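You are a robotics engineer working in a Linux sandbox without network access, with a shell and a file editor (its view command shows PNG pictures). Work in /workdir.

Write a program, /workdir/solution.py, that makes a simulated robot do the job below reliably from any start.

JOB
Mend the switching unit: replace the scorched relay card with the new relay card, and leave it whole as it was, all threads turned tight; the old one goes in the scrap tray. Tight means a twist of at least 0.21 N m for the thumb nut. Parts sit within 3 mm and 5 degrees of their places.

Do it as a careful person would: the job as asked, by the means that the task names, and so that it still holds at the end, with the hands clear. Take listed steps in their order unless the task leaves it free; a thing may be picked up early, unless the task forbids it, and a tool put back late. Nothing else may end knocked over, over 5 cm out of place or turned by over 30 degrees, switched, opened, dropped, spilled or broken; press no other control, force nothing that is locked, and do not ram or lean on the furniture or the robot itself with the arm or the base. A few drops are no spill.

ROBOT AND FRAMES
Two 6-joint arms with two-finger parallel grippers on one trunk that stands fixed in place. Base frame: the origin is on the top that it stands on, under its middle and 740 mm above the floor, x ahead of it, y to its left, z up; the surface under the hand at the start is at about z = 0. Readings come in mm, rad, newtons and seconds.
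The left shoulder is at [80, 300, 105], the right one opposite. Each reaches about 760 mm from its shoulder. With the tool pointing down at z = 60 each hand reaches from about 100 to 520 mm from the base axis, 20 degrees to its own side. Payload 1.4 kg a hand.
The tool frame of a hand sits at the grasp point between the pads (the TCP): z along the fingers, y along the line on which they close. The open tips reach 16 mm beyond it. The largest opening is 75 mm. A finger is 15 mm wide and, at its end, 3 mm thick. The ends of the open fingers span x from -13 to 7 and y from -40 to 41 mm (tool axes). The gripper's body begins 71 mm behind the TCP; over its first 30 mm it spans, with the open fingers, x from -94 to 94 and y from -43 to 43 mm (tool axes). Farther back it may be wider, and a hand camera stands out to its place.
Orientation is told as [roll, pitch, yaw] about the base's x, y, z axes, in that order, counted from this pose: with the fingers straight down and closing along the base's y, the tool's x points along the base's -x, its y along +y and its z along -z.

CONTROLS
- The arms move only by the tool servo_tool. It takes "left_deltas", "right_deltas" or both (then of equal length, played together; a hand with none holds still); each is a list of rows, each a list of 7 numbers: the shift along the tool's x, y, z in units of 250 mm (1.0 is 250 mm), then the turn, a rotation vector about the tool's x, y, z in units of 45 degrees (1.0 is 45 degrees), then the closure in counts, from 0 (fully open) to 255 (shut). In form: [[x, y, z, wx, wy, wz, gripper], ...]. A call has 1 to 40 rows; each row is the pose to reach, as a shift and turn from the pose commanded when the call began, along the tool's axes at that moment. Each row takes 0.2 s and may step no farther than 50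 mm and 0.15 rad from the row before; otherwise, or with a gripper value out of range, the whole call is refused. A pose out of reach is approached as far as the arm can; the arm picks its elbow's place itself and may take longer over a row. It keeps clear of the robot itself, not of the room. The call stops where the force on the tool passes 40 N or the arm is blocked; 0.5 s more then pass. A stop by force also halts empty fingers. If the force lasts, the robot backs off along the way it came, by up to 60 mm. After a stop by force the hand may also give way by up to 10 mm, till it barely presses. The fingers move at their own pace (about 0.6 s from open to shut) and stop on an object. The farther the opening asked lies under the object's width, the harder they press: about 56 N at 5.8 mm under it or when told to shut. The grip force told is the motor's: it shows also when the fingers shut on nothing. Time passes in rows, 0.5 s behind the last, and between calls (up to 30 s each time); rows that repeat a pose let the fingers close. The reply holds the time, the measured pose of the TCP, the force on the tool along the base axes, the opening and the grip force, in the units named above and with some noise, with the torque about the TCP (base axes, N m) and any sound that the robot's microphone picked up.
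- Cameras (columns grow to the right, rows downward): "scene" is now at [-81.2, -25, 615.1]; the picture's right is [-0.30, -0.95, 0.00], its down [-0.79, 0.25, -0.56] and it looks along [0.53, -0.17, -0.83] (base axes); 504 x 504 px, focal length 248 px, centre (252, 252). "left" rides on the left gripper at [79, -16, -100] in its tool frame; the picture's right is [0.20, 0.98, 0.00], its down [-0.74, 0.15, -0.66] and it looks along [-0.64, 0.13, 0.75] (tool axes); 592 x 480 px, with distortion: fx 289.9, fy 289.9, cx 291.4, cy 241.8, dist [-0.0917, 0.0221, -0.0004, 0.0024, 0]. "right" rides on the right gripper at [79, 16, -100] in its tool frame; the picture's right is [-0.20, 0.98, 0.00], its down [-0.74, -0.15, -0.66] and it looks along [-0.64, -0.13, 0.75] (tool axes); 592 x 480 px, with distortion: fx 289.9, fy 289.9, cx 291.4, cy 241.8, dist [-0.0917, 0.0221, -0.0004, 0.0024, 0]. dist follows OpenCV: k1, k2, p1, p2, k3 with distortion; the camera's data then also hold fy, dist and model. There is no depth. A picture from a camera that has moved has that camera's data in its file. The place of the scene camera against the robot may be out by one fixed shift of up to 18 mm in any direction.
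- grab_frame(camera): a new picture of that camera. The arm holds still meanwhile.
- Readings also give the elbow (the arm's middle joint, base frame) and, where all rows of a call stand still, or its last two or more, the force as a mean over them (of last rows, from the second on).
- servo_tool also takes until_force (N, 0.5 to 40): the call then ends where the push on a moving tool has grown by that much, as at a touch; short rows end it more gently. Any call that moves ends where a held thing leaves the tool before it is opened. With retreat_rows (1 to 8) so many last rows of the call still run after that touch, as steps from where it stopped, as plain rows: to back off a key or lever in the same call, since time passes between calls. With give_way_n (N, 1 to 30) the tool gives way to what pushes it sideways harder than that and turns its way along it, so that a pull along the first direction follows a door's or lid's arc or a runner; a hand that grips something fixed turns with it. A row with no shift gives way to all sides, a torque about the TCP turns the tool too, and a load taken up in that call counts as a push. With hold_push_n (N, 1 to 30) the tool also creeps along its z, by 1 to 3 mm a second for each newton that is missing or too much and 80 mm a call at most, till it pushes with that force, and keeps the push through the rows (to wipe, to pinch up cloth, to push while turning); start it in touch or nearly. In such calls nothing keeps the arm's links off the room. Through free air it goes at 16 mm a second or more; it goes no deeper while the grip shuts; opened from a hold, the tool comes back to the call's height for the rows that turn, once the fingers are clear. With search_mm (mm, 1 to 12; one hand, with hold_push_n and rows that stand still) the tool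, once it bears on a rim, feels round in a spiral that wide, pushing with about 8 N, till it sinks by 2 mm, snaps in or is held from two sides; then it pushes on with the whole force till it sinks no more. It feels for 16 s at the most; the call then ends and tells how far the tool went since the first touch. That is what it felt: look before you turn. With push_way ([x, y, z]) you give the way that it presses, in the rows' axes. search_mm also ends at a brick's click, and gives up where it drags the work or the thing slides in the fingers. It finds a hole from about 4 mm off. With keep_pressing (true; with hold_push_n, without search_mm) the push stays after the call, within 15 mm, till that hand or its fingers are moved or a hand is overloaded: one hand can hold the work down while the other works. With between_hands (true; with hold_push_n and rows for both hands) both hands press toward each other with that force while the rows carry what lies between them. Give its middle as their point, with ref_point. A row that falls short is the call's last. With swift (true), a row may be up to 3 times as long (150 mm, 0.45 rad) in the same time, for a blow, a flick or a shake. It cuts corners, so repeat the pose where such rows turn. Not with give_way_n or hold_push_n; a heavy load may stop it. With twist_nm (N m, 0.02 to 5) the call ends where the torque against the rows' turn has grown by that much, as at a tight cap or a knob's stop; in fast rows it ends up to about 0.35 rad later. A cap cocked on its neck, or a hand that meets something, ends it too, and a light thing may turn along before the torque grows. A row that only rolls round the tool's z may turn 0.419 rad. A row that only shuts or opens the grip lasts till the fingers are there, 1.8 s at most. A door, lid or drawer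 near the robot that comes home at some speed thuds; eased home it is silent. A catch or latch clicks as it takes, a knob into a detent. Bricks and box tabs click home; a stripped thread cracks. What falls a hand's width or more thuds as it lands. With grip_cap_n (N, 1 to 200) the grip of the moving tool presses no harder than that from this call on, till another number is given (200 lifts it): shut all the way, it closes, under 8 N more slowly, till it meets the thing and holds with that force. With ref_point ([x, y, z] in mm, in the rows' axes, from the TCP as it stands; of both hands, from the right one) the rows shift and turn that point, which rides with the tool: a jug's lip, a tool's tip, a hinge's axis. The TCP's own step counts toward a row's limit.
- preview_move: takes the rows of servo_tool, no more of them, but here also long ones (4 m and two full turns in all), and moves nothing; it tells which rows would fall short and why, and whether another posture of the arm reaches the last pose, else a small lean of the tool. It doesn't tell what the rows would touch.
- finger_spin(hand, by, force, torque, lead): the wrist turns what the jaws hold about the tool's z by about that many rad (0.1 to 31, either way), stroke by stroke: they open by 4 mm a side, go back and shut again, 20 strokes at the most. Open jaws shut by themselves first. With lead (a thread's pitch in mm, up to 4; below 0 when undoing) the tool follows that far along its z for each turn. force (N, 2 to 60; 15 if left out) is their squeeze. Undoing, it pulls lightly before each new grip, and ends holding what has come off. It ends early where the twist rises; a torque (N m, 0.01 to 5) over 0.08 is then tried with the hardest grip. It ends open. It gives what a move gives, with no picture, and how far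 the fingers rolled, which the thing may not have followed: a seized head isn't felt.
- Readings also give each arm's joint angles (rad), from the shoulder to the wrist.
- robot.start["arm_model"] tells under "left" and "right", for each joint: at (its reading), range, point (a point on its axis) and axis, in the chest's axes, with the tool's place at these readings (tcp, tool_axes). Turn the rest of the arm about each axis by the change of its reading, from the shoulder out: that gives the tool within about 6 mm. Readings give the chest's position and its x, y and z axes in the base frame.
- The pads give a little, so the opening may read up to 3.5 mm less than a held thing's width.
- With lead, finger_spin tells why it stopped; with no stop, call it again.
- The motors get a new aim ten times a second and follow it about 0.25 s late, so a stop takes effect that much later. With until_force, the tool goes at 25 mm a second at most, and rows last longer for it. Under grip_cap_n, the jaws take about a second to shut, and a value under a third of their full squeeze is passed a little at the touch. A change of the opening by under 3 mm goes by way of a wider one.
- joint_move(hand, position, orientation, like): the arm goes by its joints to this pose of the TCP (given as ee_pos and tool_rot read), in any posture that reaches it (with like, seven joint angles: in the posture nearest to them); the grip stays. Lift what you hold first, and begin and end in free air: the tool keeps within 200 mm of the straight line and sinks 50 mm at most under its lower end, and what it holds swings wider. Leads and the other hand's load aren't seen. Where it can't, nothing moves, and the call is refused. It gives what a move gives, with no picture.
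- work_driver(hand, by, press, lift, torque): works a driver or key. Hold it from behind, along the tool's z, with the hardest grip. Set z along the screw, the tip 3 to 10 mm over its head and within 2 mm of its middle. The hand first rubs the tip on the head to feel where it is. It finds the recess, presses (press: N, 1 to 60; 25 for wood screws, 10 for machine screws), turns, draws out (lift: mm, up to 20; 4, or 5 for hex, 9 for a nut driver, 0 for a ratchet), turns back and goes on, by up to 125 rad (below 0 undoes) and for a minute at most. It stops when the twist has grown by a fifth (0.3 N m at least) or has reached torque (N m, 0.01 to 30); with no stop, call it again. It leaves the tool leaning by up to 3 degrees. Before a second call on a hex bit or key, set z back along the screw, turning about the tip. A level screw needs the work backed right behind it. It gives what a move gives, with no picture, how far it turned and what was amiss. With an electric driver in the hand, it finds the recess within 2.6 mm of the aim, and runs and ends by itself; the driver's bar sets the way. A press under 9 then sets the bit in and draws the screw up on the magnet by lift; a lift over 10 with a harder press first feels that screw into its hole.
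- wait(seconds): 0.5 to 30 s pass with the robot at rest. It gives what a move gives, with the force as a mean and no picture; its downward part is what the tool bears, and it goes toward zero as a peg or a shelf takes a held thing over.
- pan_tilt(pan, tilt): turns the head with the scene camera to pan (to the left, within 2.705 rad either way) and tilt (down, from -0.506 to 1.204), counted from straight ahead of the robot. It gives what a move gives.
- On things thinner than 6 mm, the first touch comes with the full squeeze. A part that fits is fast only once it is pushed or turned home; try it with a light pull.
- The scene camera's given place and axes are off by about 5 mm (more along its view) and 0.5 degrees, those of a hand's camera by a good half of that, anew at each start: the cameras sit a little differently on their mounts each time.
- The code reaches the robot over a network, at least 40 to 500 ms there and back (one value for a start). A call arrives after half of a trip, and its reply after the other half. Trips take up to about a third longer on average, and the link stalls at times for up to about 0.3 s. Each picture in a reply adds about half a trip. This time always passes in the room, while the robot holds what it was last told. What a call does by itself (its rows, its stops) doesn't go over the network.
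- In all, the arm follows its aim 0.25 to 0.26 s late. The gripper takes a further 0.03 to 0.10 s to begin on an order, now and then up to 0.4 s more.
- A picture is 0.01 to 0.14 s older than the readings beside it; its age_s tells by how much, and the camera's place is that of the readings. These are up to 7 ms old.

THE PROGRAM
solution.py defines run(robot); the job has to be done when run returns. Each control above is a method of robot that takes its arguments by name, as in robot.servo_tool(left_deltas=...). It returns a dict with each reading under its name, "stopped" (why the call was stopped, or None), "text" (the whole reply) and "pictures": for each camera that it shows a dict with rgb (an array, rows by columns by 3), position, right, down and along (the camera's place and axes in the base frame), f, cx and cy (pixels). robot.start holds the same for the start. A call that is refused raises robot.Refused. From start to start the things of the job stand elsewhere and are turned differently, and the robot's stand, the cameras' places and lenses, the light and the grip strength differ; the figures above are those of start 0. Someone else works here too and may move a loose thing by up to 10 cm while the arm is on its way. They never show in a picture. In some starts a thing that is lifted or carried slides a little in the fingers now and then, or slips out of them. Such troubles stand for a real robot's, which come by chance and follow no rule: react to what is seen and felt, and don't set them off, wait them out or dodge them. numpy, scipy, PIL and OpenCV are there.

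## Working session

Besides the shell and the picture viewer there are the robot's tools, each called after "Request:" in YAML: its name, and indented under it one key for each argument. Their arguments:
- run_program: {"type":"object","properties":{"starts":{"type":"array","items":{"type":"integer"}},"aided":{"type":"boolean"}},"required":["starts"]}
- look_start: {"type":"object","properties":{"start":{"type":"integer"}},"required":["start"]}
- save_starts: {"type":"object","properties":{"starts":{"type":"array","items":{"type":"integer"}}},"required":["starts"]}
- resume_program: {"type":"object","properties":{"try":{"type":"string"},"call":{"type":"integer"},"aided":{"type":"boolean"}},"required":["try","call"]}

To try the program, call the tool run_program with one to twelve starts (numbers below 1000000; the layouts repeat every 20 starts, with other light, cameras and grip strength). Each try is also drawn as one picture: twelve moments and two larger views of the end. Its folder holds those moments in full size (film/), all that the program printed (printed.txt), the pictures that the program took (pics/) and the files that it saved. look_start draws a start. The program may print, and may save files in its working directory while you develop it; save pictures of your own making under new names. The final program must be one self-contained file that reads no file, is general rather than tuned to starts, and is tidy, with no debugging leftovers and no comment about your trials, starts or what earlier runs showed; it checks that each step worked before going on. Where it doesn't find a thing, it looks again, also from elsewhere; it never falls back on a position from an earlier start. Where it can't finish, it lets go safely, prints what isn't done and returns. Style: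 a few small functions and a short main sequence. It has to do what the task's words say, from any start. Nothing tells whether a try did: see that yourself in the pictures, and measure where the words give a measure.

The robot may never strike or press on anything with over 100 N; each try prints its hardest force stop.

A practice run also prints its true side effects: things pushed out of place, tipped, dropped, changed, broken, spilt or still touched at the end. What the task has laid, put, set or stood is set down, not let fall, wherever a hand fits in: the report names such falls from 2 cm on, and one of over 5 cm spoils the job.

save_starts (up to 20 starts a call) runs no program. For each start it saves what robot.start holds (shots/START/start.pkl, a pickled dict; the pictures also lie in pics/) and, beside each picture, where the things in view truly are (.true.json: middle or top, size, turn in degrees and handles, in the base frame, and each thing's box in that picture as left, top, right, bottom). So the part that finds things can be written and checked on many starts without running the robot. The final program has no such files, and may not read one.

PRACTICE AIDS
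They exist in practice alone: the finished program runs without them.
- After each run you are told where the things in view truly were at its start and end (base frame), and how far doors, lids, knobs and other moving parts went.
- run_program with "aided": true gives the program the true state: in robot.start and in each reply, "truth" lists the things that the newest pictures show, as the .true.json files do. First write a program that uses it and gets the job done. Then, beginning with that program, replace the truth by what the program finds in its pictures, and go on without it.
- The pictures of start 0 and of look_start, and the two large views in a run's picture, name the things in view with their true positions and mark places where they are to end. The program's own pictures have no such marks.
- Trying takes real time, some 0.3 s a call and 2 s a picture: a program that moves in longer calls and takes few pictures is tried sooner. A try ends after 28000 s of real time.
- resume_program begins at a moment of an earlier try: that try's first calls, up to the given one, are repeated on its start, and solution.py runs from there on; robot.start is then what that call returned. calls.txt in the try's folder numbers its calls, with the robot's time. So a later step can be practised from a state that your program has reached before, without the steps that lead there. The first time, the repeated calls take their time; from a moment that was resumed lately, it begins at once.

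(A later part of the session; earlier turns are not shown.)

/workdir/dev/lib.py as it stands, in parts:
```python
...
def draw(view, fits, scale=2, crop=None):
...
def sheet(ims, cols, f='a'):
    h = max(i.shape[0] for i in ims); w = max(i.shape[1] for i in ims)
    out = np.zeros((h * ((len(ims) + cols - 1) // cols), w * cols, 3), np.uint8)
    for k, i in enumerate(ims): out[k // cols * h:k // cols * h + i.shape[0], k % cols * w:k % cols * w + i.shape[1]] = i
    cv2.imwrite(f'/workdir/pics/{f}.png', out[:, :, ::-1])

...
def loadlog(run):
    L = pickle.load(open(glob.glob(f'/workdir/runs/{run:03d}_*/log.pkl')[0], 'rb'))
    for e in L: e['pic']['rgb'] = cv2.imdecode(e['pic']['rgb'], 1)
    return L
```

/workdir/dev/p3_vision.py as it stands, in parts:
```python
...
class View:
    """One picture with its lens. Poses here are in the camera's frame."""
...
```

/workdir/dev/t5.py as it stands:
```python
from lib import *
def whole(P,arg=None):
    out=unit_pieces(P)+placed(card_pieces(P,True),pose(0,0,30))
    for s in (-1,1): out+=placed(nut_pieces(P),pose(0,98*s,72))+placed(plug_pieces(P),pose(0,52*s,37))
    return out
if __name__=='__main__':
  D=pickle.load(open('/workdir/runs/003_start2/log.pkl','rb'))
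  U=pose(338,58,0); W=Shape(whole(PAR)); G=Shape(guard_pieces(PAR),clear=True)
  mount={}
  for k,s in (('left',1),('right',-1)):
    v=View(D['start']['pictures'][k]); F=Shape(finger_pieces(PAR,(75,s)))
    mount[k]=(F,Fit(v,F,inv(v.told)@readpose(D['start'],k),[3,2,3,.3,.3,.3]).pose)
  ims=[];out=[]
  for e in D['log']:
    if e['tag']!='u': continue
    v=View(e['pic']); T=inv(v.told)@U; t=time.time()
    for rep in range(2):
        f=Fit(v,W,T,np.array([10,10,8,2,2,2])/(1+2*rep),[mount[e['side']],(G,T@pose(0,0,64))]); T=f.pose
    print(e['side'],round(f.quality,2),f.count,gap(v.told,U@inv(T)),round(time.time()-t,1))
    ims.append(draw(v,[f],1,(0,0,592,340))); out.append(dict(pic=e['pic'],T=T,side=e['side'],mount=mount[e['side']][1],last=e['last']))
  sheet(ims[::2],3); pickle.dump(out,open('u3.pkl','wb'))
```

```bash
cd /workdir; cat dev/x_hand.py dev/mkx.sh dev/lib.py; cat dev/e4.py
```

```text
import pickle, time
np.set_printoptions(precision=2, suppress=True, linewidth=200)
LOG = []
def placed(pieces, T): return [(carry(T, c), k, w) for c, k, w in pieces]
class Hand:
    def __init__(self, robot, side):
        self.robot, self.side, self.sign = robot, side, 1 if side == 'left' else -1
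        st = robot.start if 'arm_model' in robot.start else START
        self.arm = Arm(st['arm_model'][side], [0, 0, 105])
        self.reply, self.closure = robot.wait(seconds=.5), 0
        if self.reading('finger_force') > 5: self.closure = 255
        v = self.snap('mount')
        self.told_mount = inv(self.read) @ v.told
        f = Fit(v, self.fingers(), inv(self.told_mount), [3, 2, 3, .3, .3, .3])
        self.mount = inv(f.pose); self.bias = np.zeros(6)
    def fingers(self): return Shape(finger_pieces(PAR, (self.reading('opening'), self.sign)))
    def reading(self, name): return np.array(self.reply[f'{self.side}_{name}'])
    @property
    def q(self): return self.reading('joint angles')[JOINTS]
    @property
    def read(self): return pose(*self.reading('ee_pos'), *np.degrees(self.reading('tool_rot'))[::-1]) @ DOWN
    @property
    def pose(self): return moved(self.arm.true_pose(self.q, self.read), self.bias)
    def snap(self, tag):
        pic = self.robot.grab_frame(camera=self.side)['pictures'][self.side]
        LOG.append(dict(tag=tag, side=self.side, pic=pic, last={k: v for k, v in self.reply.items() if k != 'pictures'}))
        return View(pic)
    def show(s, tag=''):
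        l = s.reply; k = s.side
        extra = {a: b for a, b in l.items() if not a.startswith(('left_', 'right_', 'chest', 'head', 'left joints', 'right joints')) and a not in ('text', 'time', 'pictures', 'truth') and b}
        print(tag, 't', l['time'], s.pose[:3, 3], untwist(s.pose @ inv(DOWN))[3:], 'F', l[k + '_wrist_force'], 'M', l[k + '_moment'], 'op', l[k + '_opening'], l[k + '_finger_force'], extra or '')
    def rows(self, steps, **kw):
        rows = [[*(s[:3] / 250), *(s[3:] / 45), self.closure] for s in np.array(steps, float)]
        self.reply = self.robot.servo_tool(**{self.side + '_deltas': rows}, **kw)
    def jaws(self, width, **kw):
        self.closure = int(round(255 * (1 - width / 75))); self.rows([np.zeros(6)] * 2, **kw)
    def move(self, target, pace=25, **kw):
        q0 = self.q; q1, miss = self.arm.solve(moved(target, -self.bias))
        if miss > .5: print('miss', miss)
        A, B = self.read, self.arm.read_pose(q1); g = gap(A, B)
        n = int(max(norm(g[:3]) / pace, norm(g[3:]) / 6, np.abs(q1 - q0).max() / .1)) + 1
        path = [moved(A, g * k / n) if norm(g[:2]) < 60 and norm(g[3:]) < 25 else self.arm.read_pose(q0 + (q1 - q0) * k / n) for k in range(1, n + 1)]
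        for k in range(0, n, 24):
            self.rows([untwist(inv(A) @ P) for P in path[k:k + 24]], **kw); A = path[k:k + 24][-1]
    def look(self, U, shape, others=(), tag='look', learn=True):
        v = self.snap(tag); read = v.told @ inv(self.told_mount)
        guess = self.arm.true_pose(self.q, read); T = inv(guess @ self.mount) @ U
        L = np.linalg.cholesky(self.arm.doubt(self.q)) * 1.3
        S = np.array([untwist(inv(T) @ inv(moved(guess, .01 * c) @ self.mount) @ U) / .01 for c in L.T]).T
        f = Fit(v, shape, T, S, [(self.fingers(), inv(self.mount))] + [(s, T @ P) for s, P in others], searches=3)
        seen = U @ inv(f.pose) @ inv(self.mount)
        if f.quality > .4:
            if learn: self.arm.learn(self.q, read, seen)
            self.bias = gap(self.arm.true_pose(self.q, self.read), seen)
        v.place = seen @ self.mount
        LOG[-1].update(T=f.pose, mount=self.mount)
        print(' ', tag, 'q %.2f' % f.quality, 'innov', gap(guess, seen), 'seen', seen[:3, 3], untwist(seen @ inv(DOWN))[3:])
        return v
    def go(self, target, n=3):
        for k in range(n):
            self.move(target)
            if norm(gap(self.pose, target)) < .6: break
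def whole(P, nuts=(-1, 1), plugs=(-1, 1), card=True):
    out = unit_pieces(P) + (placed(card_pieces(P, True), pose(0, 0, 30)) if card else [])
    for s in nuts: out += placed(nut_pieces(P), pose(0, 98 * s, 72))
    for s in plugs: out += placed(plug_pieces(P), pose(0, 52 * s, 37))
    return Shape(out)
def truth(r, name): return [(t['centre'], t['yaw'], t['tilt'], t['foot_top_z']) for t in r.get('truth', []) if t['name'] == name and 'centre' in t]
def savelog():
    for e in LOG: e['pic'] = {**e['pic'], 'rgb': cv2.imencode('.png', e['pic']['rgb'])[1]}
    pickle.dump(LOG, open('log.pkl', 'wb'))
def run(robot):
    try: main(robot)
    finally: savelog()
cd /workdir/dev
(cat p1_geom.py models.py; echo "PAR.update($(cat par.json))"; cat p3_vision.py p4_arm.py start_model.py x_hand.py $1) > ../solution.py
import os, pickle, glob, json, sys, time
_d = os.path.dirname(os.path.abspath(__file__))
for _f in ('p1_geom.py', 'models.py', 'p3_vision.py'):
    exec(compile(open(f'{_d}/{_f}').read(), _f, 'exec'))
np.set_printoptions(precision=2, suppress=True, linewidth=200)
if os.path.exists(_d + '/par.json'): PAR.update(json.load(open(_d + '/par.json')))
DOWN = pose(pitch=180)
def readpose(l, side): 
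    r = np.degrees(l[side + '_tool_rot']); return pose(*l[side + '_ee_pos'], r[2], r[1], r[0]) @ DOWN
def placed(pieces, T): return [(carry(T, c), k, w) for c, k, w in pieces]
def draw(view, fits, scale=2, crop=None):
    im = cv2.resize(view.rgb, None, fx=scale, fy=scale, interpolation=cv2.INTER_CUBIC)
    for f in fits:
        if not hasattr(f, 'debug'): continue
        _, pix, nrm, off, found, w = f.debug
        for p, o, ok in zip(pix, off, found):
            c = (0, 255, 255) if ok and abs(o) < 1 else (255, 0, 255)
            cv2.circle(im, tuple(np.rint(((p + .5) * scale - .5) * 16).astype(int)), 16, c, -1, cv2.LINE_AA, 4)
    if crop: im = im[int(crop[1]*scale):int(crop[3]*scale), int(crop[0]*scale):int(crop[2]*scale)]
    return np.ascontiguousarray(im)
def sheet(ims, cols, f='a'):
    h = max(i.shape[0] for i in ims); w = max(i.shape[1] for i in ims)
    out = np.zeros((h * ((len(ims) + cols - 1) // cols), w * cols, 3), np.uint8)
    for k, i in enumerate(ims): out[k // cols * h:k // cols * h + i.shape[0], k % cols * w:k % cols * w + i.shape[1]] = i
    cv2.imwrite(f'/workdir/pics/{f}.png', out[:, :, ::-1])

def bundle(items, build, names, P, prior_sd=2.0):
    """items: dicts(view, T, others, arg, guess, spread). One Gauss-Newton step on the shape parameters."""
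    H = np.eye(len(names)) / prior_sd ** 2; b = np.zeros(len(names)); allr = []
    cache = {}; groups = {}; blocks = {}
    for it in items:
        key = repr(it.get('arg'))
        if key not in cache:
            pcs = build(P, it.get('arg')); sh = Shape(pcs, clear=it.get('clear', False))
            # marks as combinations of corners
            W = []
            offs = np.cumsum([0] + [len(c) for c, _, _ in pcs])
            for m in sh.marks:
                c = pcs[int(m[12])][0]; d = c - m[:3]; t = d @ m[3:6]; on = norm(d - t[:, None] * m[3:6]) < 1e-4
                i = np.where(on, t, 1e9).argmin(); j = np.where(on, t, -1e9).argmax()
                W.append((offs[int(m[12])] + i, offs[int(m[12])] + j, -t[i] / (t[j] - t[i])))
            W = np.array(W); i, j, a = W[:, 0].astype(int), W[:, 1].astype(int), W[:, 2:3]
            dM = []
            for n in names:
                dc = (np.vstack([c for c, _, _ in build({**P, n: P[n] + .01}, it.get('arg'))]) - sh.corners) / .01
                dM.append(dc[i] * (1 - a) + dc[j] * a)
            from scipy.spatial import cKDTree
            cache[key] = sh, np.array(dM), cKDTree(sh.marks[:, :3])
        sh, dM, tree = cache[key]
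        v = it['view']
        f = Fit(v, sh, it['T'], it['spread'], it['others'], searches=it.pop('searches', 0)); it['fit'] = f
        if f.quality < it.get('minq', .3): continue
        T = f.pose
        if 'group' in it: T = groups.setdefault(it['group'], dict(T=T, n=0))['T']
        pts, pix, nrm, step, w = expected_edges(v, sh, T, it['others'])
        off, found = nearest_edges(edge_strength(v, pix, nrm, step, 5))
        idx = tree.query(pts)[1]
        Jp = np.array([np.sum((v.pixels(carry(T, pts + .01 * d[idx])) - pix) * nrm, 1) for d in dM]).T / .01
        Jc = np.array([np.sum((v.pixels(carry(T @ twist(d), pts)) - pix) * nrm, 1) for d in .01 * np.eye(6)]).T / .01
        t = w * found / (1 + (off / it.get('scale', 1.0)) ** 2)
        S = np.diag(1 / np.array(it['spread'], float) ** 2)
        e = untwist(inv(T) @ it['guess']) if 'guess' in it else np.zeros(6)
        key = it.get('group', id(it))
        blk = blocks.setdefault(key, [S.copy(), 0, S @ e, []])
        blk[0] += Jc.T * t @ Jc; blk[1] += Jc.T * t @ Jp; blk[2] += Jc.T * t @ off; blk[3].append(it)
        H += Jp.T * t @ Jp; b += Jp.T * t @ off
        it['T'] = T; allr.append(f.quality)
    for A, B, g, _ in blocks.values():
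        H -= B.T @ np.linalg.solve(A, B); b -= B.T @ np.linalg.solve(A, g)
    d = np.linalg.solve(H, b)
    for A, B, g, its in blocks.values():
        for it in its: it['T'] = it['T'] @ twist(np.linalg.solve(A, g - B @ d))
    for n, x in zip(names, d): P[n] = float(P[n] + x)
    return np.mean(allr), len(allr), np.sqrt(np.diag(np.linalg.inv(H)))
def savepar(names):
    f = _d + '/par.json'; j = json.load(open(f)) if os.path.exists(f) else {}
    j.update({n: round(PAR[n], 3) for n in names}); json.dump(j, open(f, 'w'))
def loadlog(run):
    L = pickle.load(open(glob.glob(f'/workdir/runs/{run:03d}_*/log.pkl')[0], 'rb'))
    for e in L: e['pic']['rgb'] = cv2.imdecode(e['pic']['rgb'], 1)
    return L
def follow(H, poses, closures=None, **kw):
    P = [H.arm.read_pose(H.arm.solve(moved(T, -H.bias))[0]) for T in poses]
    rows = [[*(s[:3] / 250), *(s[3:] / 45), H.closure] for s in [untwist(inv(P[0]) @ p) for p in P[1:]]]
    H.reply = H.robot.servo_tool(**{H.side + '_deltas': rows}, **kw)
def main(robot):
    L = Hand(robot, 'left'); U = pose(338, 58, 0); L.go(pose(260, 260, 140, -30) @ DOWN, 1); R = Hand(robot, 'right')
    W0 = whole(PAR, nuts=()); GS = Shape(guard_pieces(PAR), clear=True); G = [(GS, pose(0, 0, 64))]; N = Shape(nut_pieces(PAR))
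    def at(z, yaw): return U @ pose(0, -98, z, yaw) @ DOWN
    z = 72; Wn = whole(PAR, nuts=(-1,))
    R.move(U @ pose(0, -80, 130, 20, -10) @ DOWN); R.look(U, Wn, G)
    for yaw in (150, 40, -70): R.go(at(112, yaw), 1); R.look(U, Wn, G)
    R.jaws(46)
    for k in range(13):
        R.go(at(z + 19, -70), 2)
        R.closure = 255; R.rows([np.zeros(6)])
        follow(R, [at(z + 19 + (.76 if k < 9 else 7) * i / 11, -70 + 20 * i) for i in range(12)], swift=True); R.show('turn'); z += .76
        print(truth(R.reply, 'thumb nut')[-1:])
        if R.pose[2, 3] > z + 19 + 3.5: break
        R.closure = 99; R.rows([np.zeros(6)])
        follow(R, [at(z + 19 + (6 if k >= 9 and i == 0 else 0), 150 - 20 * i) for i in range(12)], swift=True)
    R.go(at(120, 150)); R.look(U, W0, G, 'nutup')
    R.go(pose(380, -250, 120, 20) @ DOWN, 1); R.go(pose(380, -250, 30, 20) @ DOWN)
    R.move(pose(380, -250, 5, 20) @ DOWN, pace=2, until_force=5); R.jaws(70); R.go(pose(300, -280, 130, 20) @ DOWN, 1)
    L.jaws(72)
    for y, yaw in ((60, 0), (98, -60), (40, -120), (0, -90)): L.go(U @ pose(0, y, 118, yaw) @ DOWN, 1); L.look(U, W0, G, 'guardon')
    T = U @ pose(0, 0, 73, -90) @ DOWN
    L.go(raised(T, 20)); L.look(U, W0, G, 'guardon'); L.go(T); L.jaws(0); L.show('guard'); L.look(U, W0, G, 'guardheld', False)
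    L.move(raised(T, 35), pace=4); L.show('lifted'); L.look(U, W0, [(GS, pose(0, 0, 99))], 'guardup', False); print(truth(L.reply, 'clear guard'))
    L.go(pose(160, 30, 110, -90) @ DOWN, 1); L.go(pose(160, 30, 25, -90) @ DOWN); L.snap('guardtable')
    L.move(pose(160, 30, 0, -90) @ DOWN, pace=2, until_force=5); L.show('down'); L.jaws(72); L.go(pose(160, 30, 40, -90) @ DOWN, 1);  L.go(pose(160, 70, 80, -90) @ DOWN, 1); L.snap('guardtable')
    L.go(pose(180, 30, 70, 0) @ DOWN, 1); L.snap('guardtable'); L.go(pose(220, 60, 120, 0) @ DOWN, 1)
    for y, yaw in ((0, 0), (52, -90)): L.go(U @ pose(0, y, 110, yaw) @ DOWN, 1); L.look(U, W0, [], 'open')
    for s in (1, -1):
        T = U @ pose(0, 52 * s, 64, -90) @ DOWN; Wp = whole(PAR, nuts=(), plugs=(-1,) if s > 0 else ())
        L.jaws(40); L.go(raised(T, 22)); L.look(U, Wp, [], 'preplug'); L.go(T); L.jaws(0); L.show('plug'); L.look(U, Wp, [], 'plugheld', False)
        for k in range(7): L.rows([[0, 0, -5, 0, 0, 0]]); L.show('pull')
        L.go(raised(T, 45)); L.look(U, Wp, [], 'plugup', False); print(truth(L.reply, 'link plug'))
        P = pose(235, 60 + 40 * s, 0, -90) @ DOWN
        L.go(raised(P, 110), 1); L.go(raised(P, 40)); L.snap('plugtable'); L.move(raised(P, 10), pace=2, until_force=5); L.show('down'); L.jaws(50); L.go(raised(P, 60), 1); L.snap('plugtable'); L.go(raised(P, 110), 1)
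        L.go(U @ pose(0, -30, 100, -90) @ DOWN, 1)
    T = U @ pose(0, 0, 42, -90) @ DOWN; L.jaws(68)
    for y, yaw in ((0, 0), (20, -45), (0, -90)): L.go(U @ pose(0, y, 90, yaw) @ DOWN, 1); L.look(U, Wp, [], 'card')
    L.go(raised(T, 18)); L.look(U, Wp, [], 'card'); L.go(T); L.jaws(0); L.show('card'); L.look(U, Wp, [], 'cardheld', False)
    for k in range(5): L.rows([[0, 0, -5, 0, 0, 0]]); L.show('pull')
    We = whole(PAR, (), (), False)
    L.go(raised(T, 60)); L.look(U, We, [], 'cardup', False)
    P = pose(230, 370, 0, 0) @ DOWN
    L.go(pose(230, 100, 110, -90) @ DOWN, 1); L.go(raised(P, 110), 1); L.go(raised(P, 30)); L.move(P, pace=2, until_force=5); L.show('down'); L.jaws(75); L.go(raised(P, 120), 1)
    for x, y, z, yaw, pitch in ((0, 98, 110, 0, 0), (0, 98, 110, 70, 0), (0, 98, 110, -90, 0), (0, 30, 85, -135, 0), (0, 0, 80, -90, 0), (0, -20, 85, -45, 0), (0, 0, 70, 0, 0), (20, 0, 100, 0, 0), (-30, 0, 90, 0, -15), (-50, 20, 85, 0, -30)):
        L.go(U @ pose(x, y, z, yaw, pitch) @ DOWN, 1); L.look(U, We, [], 'empty')
    for y, z, yaw, pitch in ((70, 60, 0, -30), (70, 45, 0, -45)): L.go(pose(225, y, z, yaw, pitch) @ DOWN, 1); L.snap('plugside')
    L.go(pose(225, 70, 120, 0, -20) @ DOWN, 1); L.go(pose(400, 234, 120, 0) @ DOWN, 1)
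    for z, yaw, pitch in ((60, 0, 0), (55, 90, 0), (55, -70, 0), (55, -110, 0), (55, -20, -25)): L.go(pose(426, 240, z, yaw, pitch) @ DOWN, 1); L.snap('newcard')
    L.go(pose(300, 280, 130, 0) @ DOWN, 1)
```

```bash
cd /workdir/dev; cat > v1.py <<'E'
from lib import *
L = loadlog(7)
for i,e in enumerate(L): print(i, e['tag'], e['side'], 'T' in e, end=' | ')
idx=[i for i,e in enumerate(L) if e['tag']=='empty']
sheet([L[i]['pic']['rgb'] for i in idx[:9]],3)
E
python3 v1.py; cat t9.py; tail -3 ../runs/007_start2/calls.txt | cut -c1-200
```

```text
0 mount left False | 1 mount right False | 2 look right True | 3 look right True | 4 look right True | 5 look right True | 6 nutup right True | 7 guardon left True | 8 guardon left True | 9 guardon left True | 10 guardon left True | 11 guardon left True | 12 guardheld left True | 13 guardup left True | 14 guardtable left False | 15 guardtable left False | 16 guardtable left False | 17 open left True | 18 open left True | 19 preplug left True | 20 plugheld left True | 21 plugup left True | 22 plugtable left False | 23 plugtable left False | 24 preplug left True | 25 plugheld left True | 26 plugup left True | 27 plugtable left False | 28 plugtable left False | 29 card left True | 30 card left True | 31 card left True | 32 card left True | 33 cardheld left True | 34 cardup left True | 35 empty left True | 36 empty left True | 37 empty left True | 38 empty left True | 39 empty left True | 40 empty left True | 41 empty left True | 42 empty left True | 43 empty left True | 44 empty left True | 45 plugside left False | 46 plugside left False | 47 newcard left False | 48 newcard left False | 49 newcard left False | 50 newcard left False | 51 newcard left False | from lib import *
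from t5 import whole
O=pickle.load(open('u3.pkl','rb'))
G=Shape(guard_pieces(PAR),clear=True)
F={k:Shape(finger_pieces(PAR,(75,s))) for k,s in (('left',1),('right',-1))}
items=[dict(view=View(o['pic']),T=o['T'],others=[(F[o['side']],o['mount']),(G,o['T']@pose(0,0,64))],spread=[9,9,9,3,3,3]) for o in O]
names='bx by bz bt pr nr nh cr br hr px py ph dx dy dr kx ky kz kl kw kq ox oy0 oy1 oz cx cy ct rx ry rp rz rxo tx ty0 ty1 tz'.split()
for it in range(12):
    for i in items: i['scale']=2 if it<5 else 1
    r=bundle(items,whole,names,PAR); PAR.update(sx=PAR['bx']+1,sy=PAR['by']+1)
print(r[:2],{n:round(PAR[n],2) for n in names})
savepar(names+['sx','sy'])
L=loadlog(5); e=[e for e in L if e['tag']=='held'][-1]
W=Shape(whole(PAR)); v=View(e['pic'])
f=Fit(v,W,e['T'],[2,2,2,1,1,1],[(Shape(finger_pieces(PAR,(29,1))),inv(e['mount'])),(G,e['T']@pose(0,0,64))])
e2=[e for e in L if e['tag']=='open'][-1]
sheet([draw(v,[f],3,(150,0,450,300)),draw(View(e2['pic']),[],3,(150,80,450,380))],2)
st=pickle.load(open('/workdir/shots/2/start.pkl','rb')); open('start_model.py','w').write('START='+repr(dict(arm_model=st['arm_model']))+'\n')
501 693.1 s servo_tool
502 693.3 s grab_frame
503 695.7 s servo_tool
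```

View /workdir/pics/a.png

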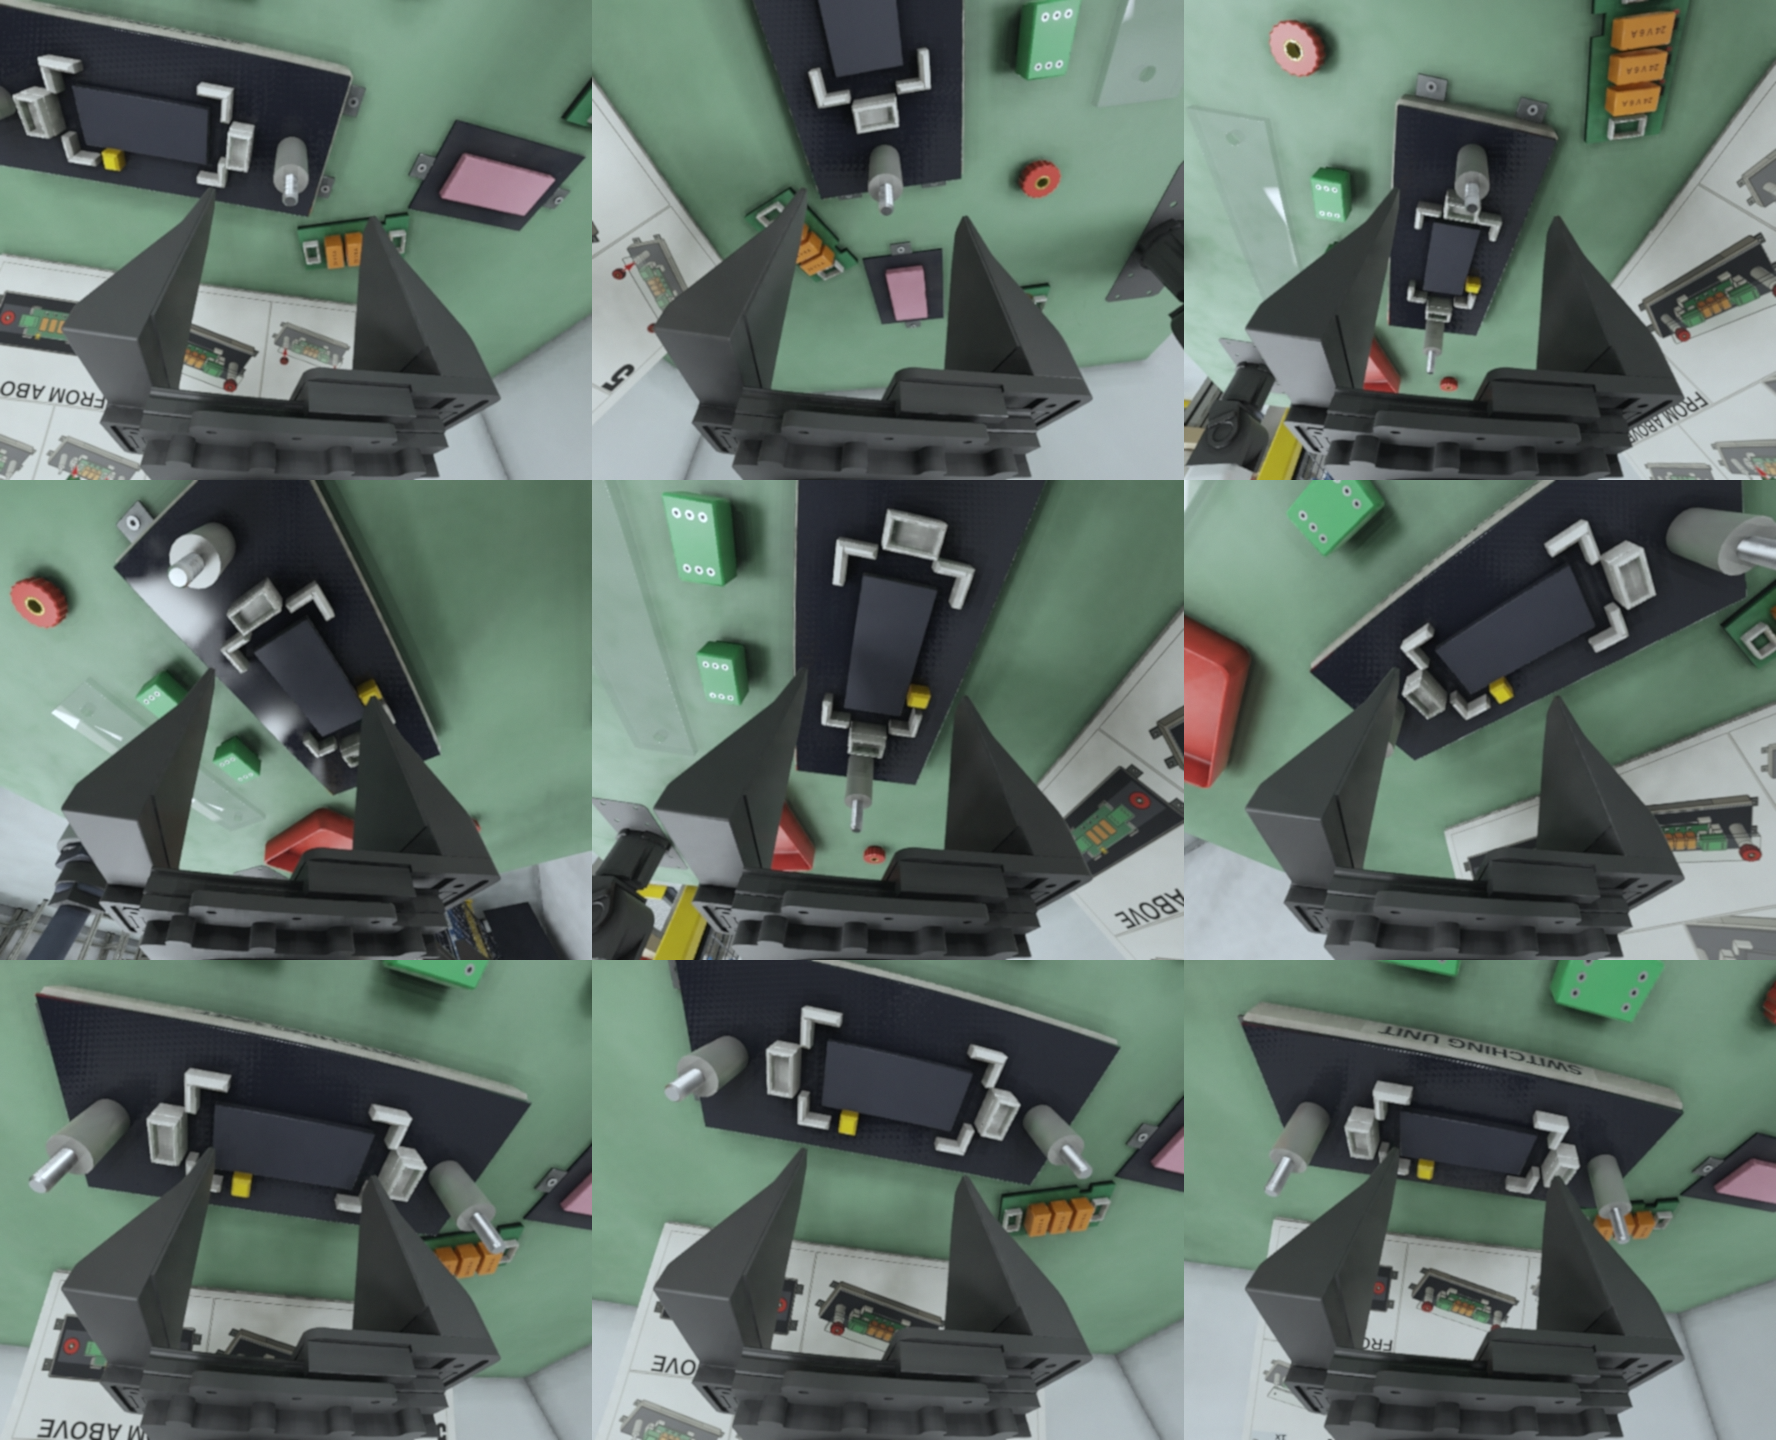

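```bash
cd /workdir/dev; cat > v1.py <<'E'
from lib import *
L = loadlog(int(sys.argv[1]))
idx=[int(a) for a in sys.argv[2].split(',')]
sc=float(sys.argv[3]) if len(sys.argv)>3 else 1
crop=[int(a) for a in sys.argv[4].split(',')] if len(sys.argv)>4 else None
sheet([draw(View(L[i]['pic']),[],sc,crop) for i in idx],int(sys.argv[5]) if len(sys.argv)>5 else 3)
E
python3 v1.py 7 6,12,13,14,20,21,33,34,45
```

```text
(no output)
```

View /workdir/pics/a.png

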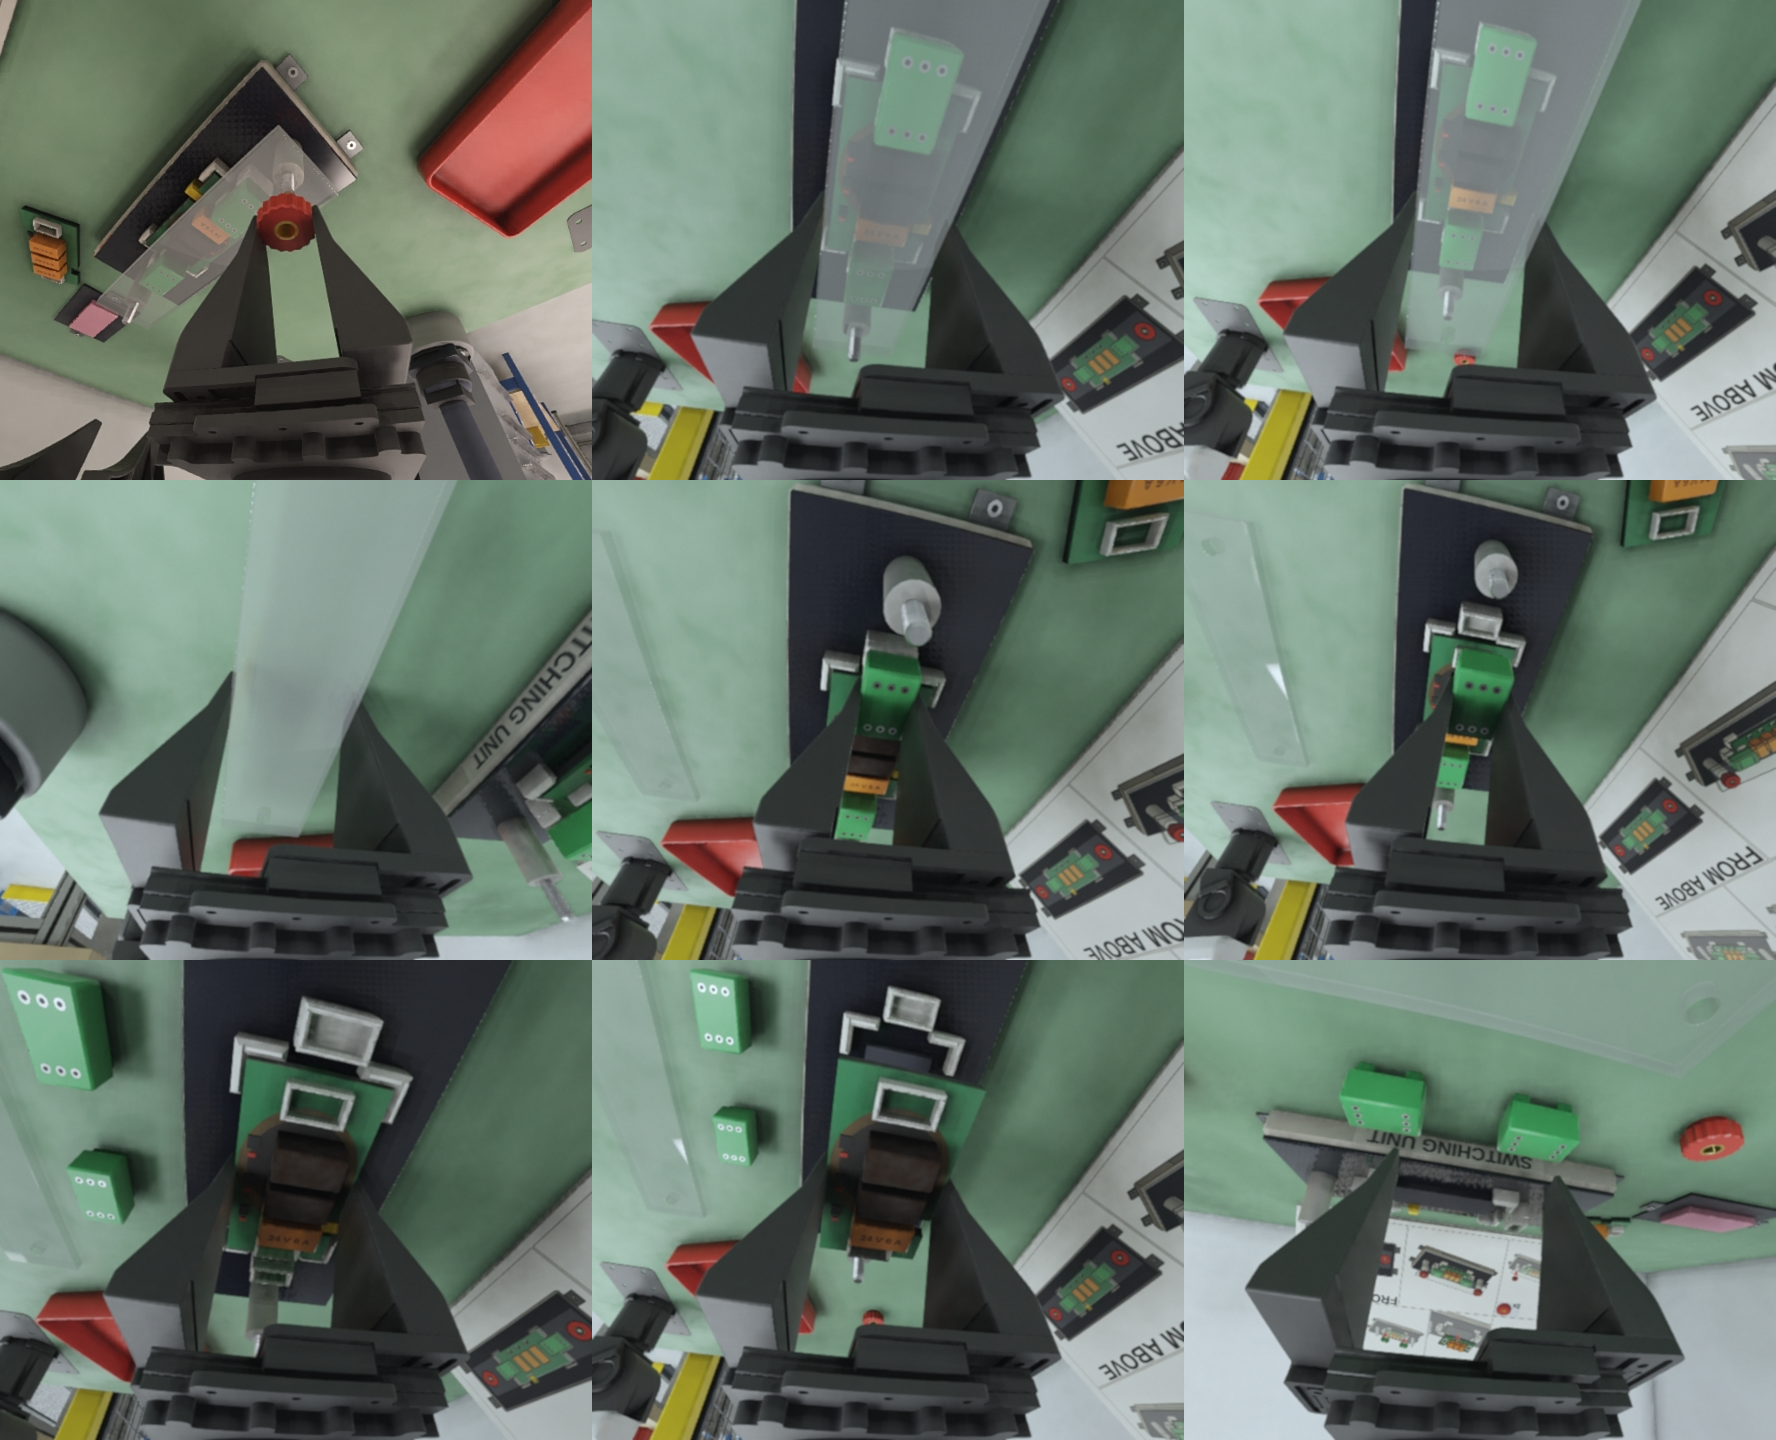

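```bash
cd /workdir/dev; cat > v2.py <<'E'
from lib import *
L = loadlog(7)
def z(i,sc,c): return draw(View(L[i]['pic']),[],sc,c)
sheet([z(45,3,(130,60,430,260)),z(46,3,(130,20,430,220)),z(33,4.5,(210,20,410,153)),z(41,3,(10,70,310,270)),z(20,4.5,(220,60,420,193)),z(39,3,(170,10,470,210))],2)
E
python3 v2.py; cp ../pics/a.png ../pics/b.png; python3 v1.py 7 15,16,47,48,49,50,51,22,23
```

```text
(no output)
```

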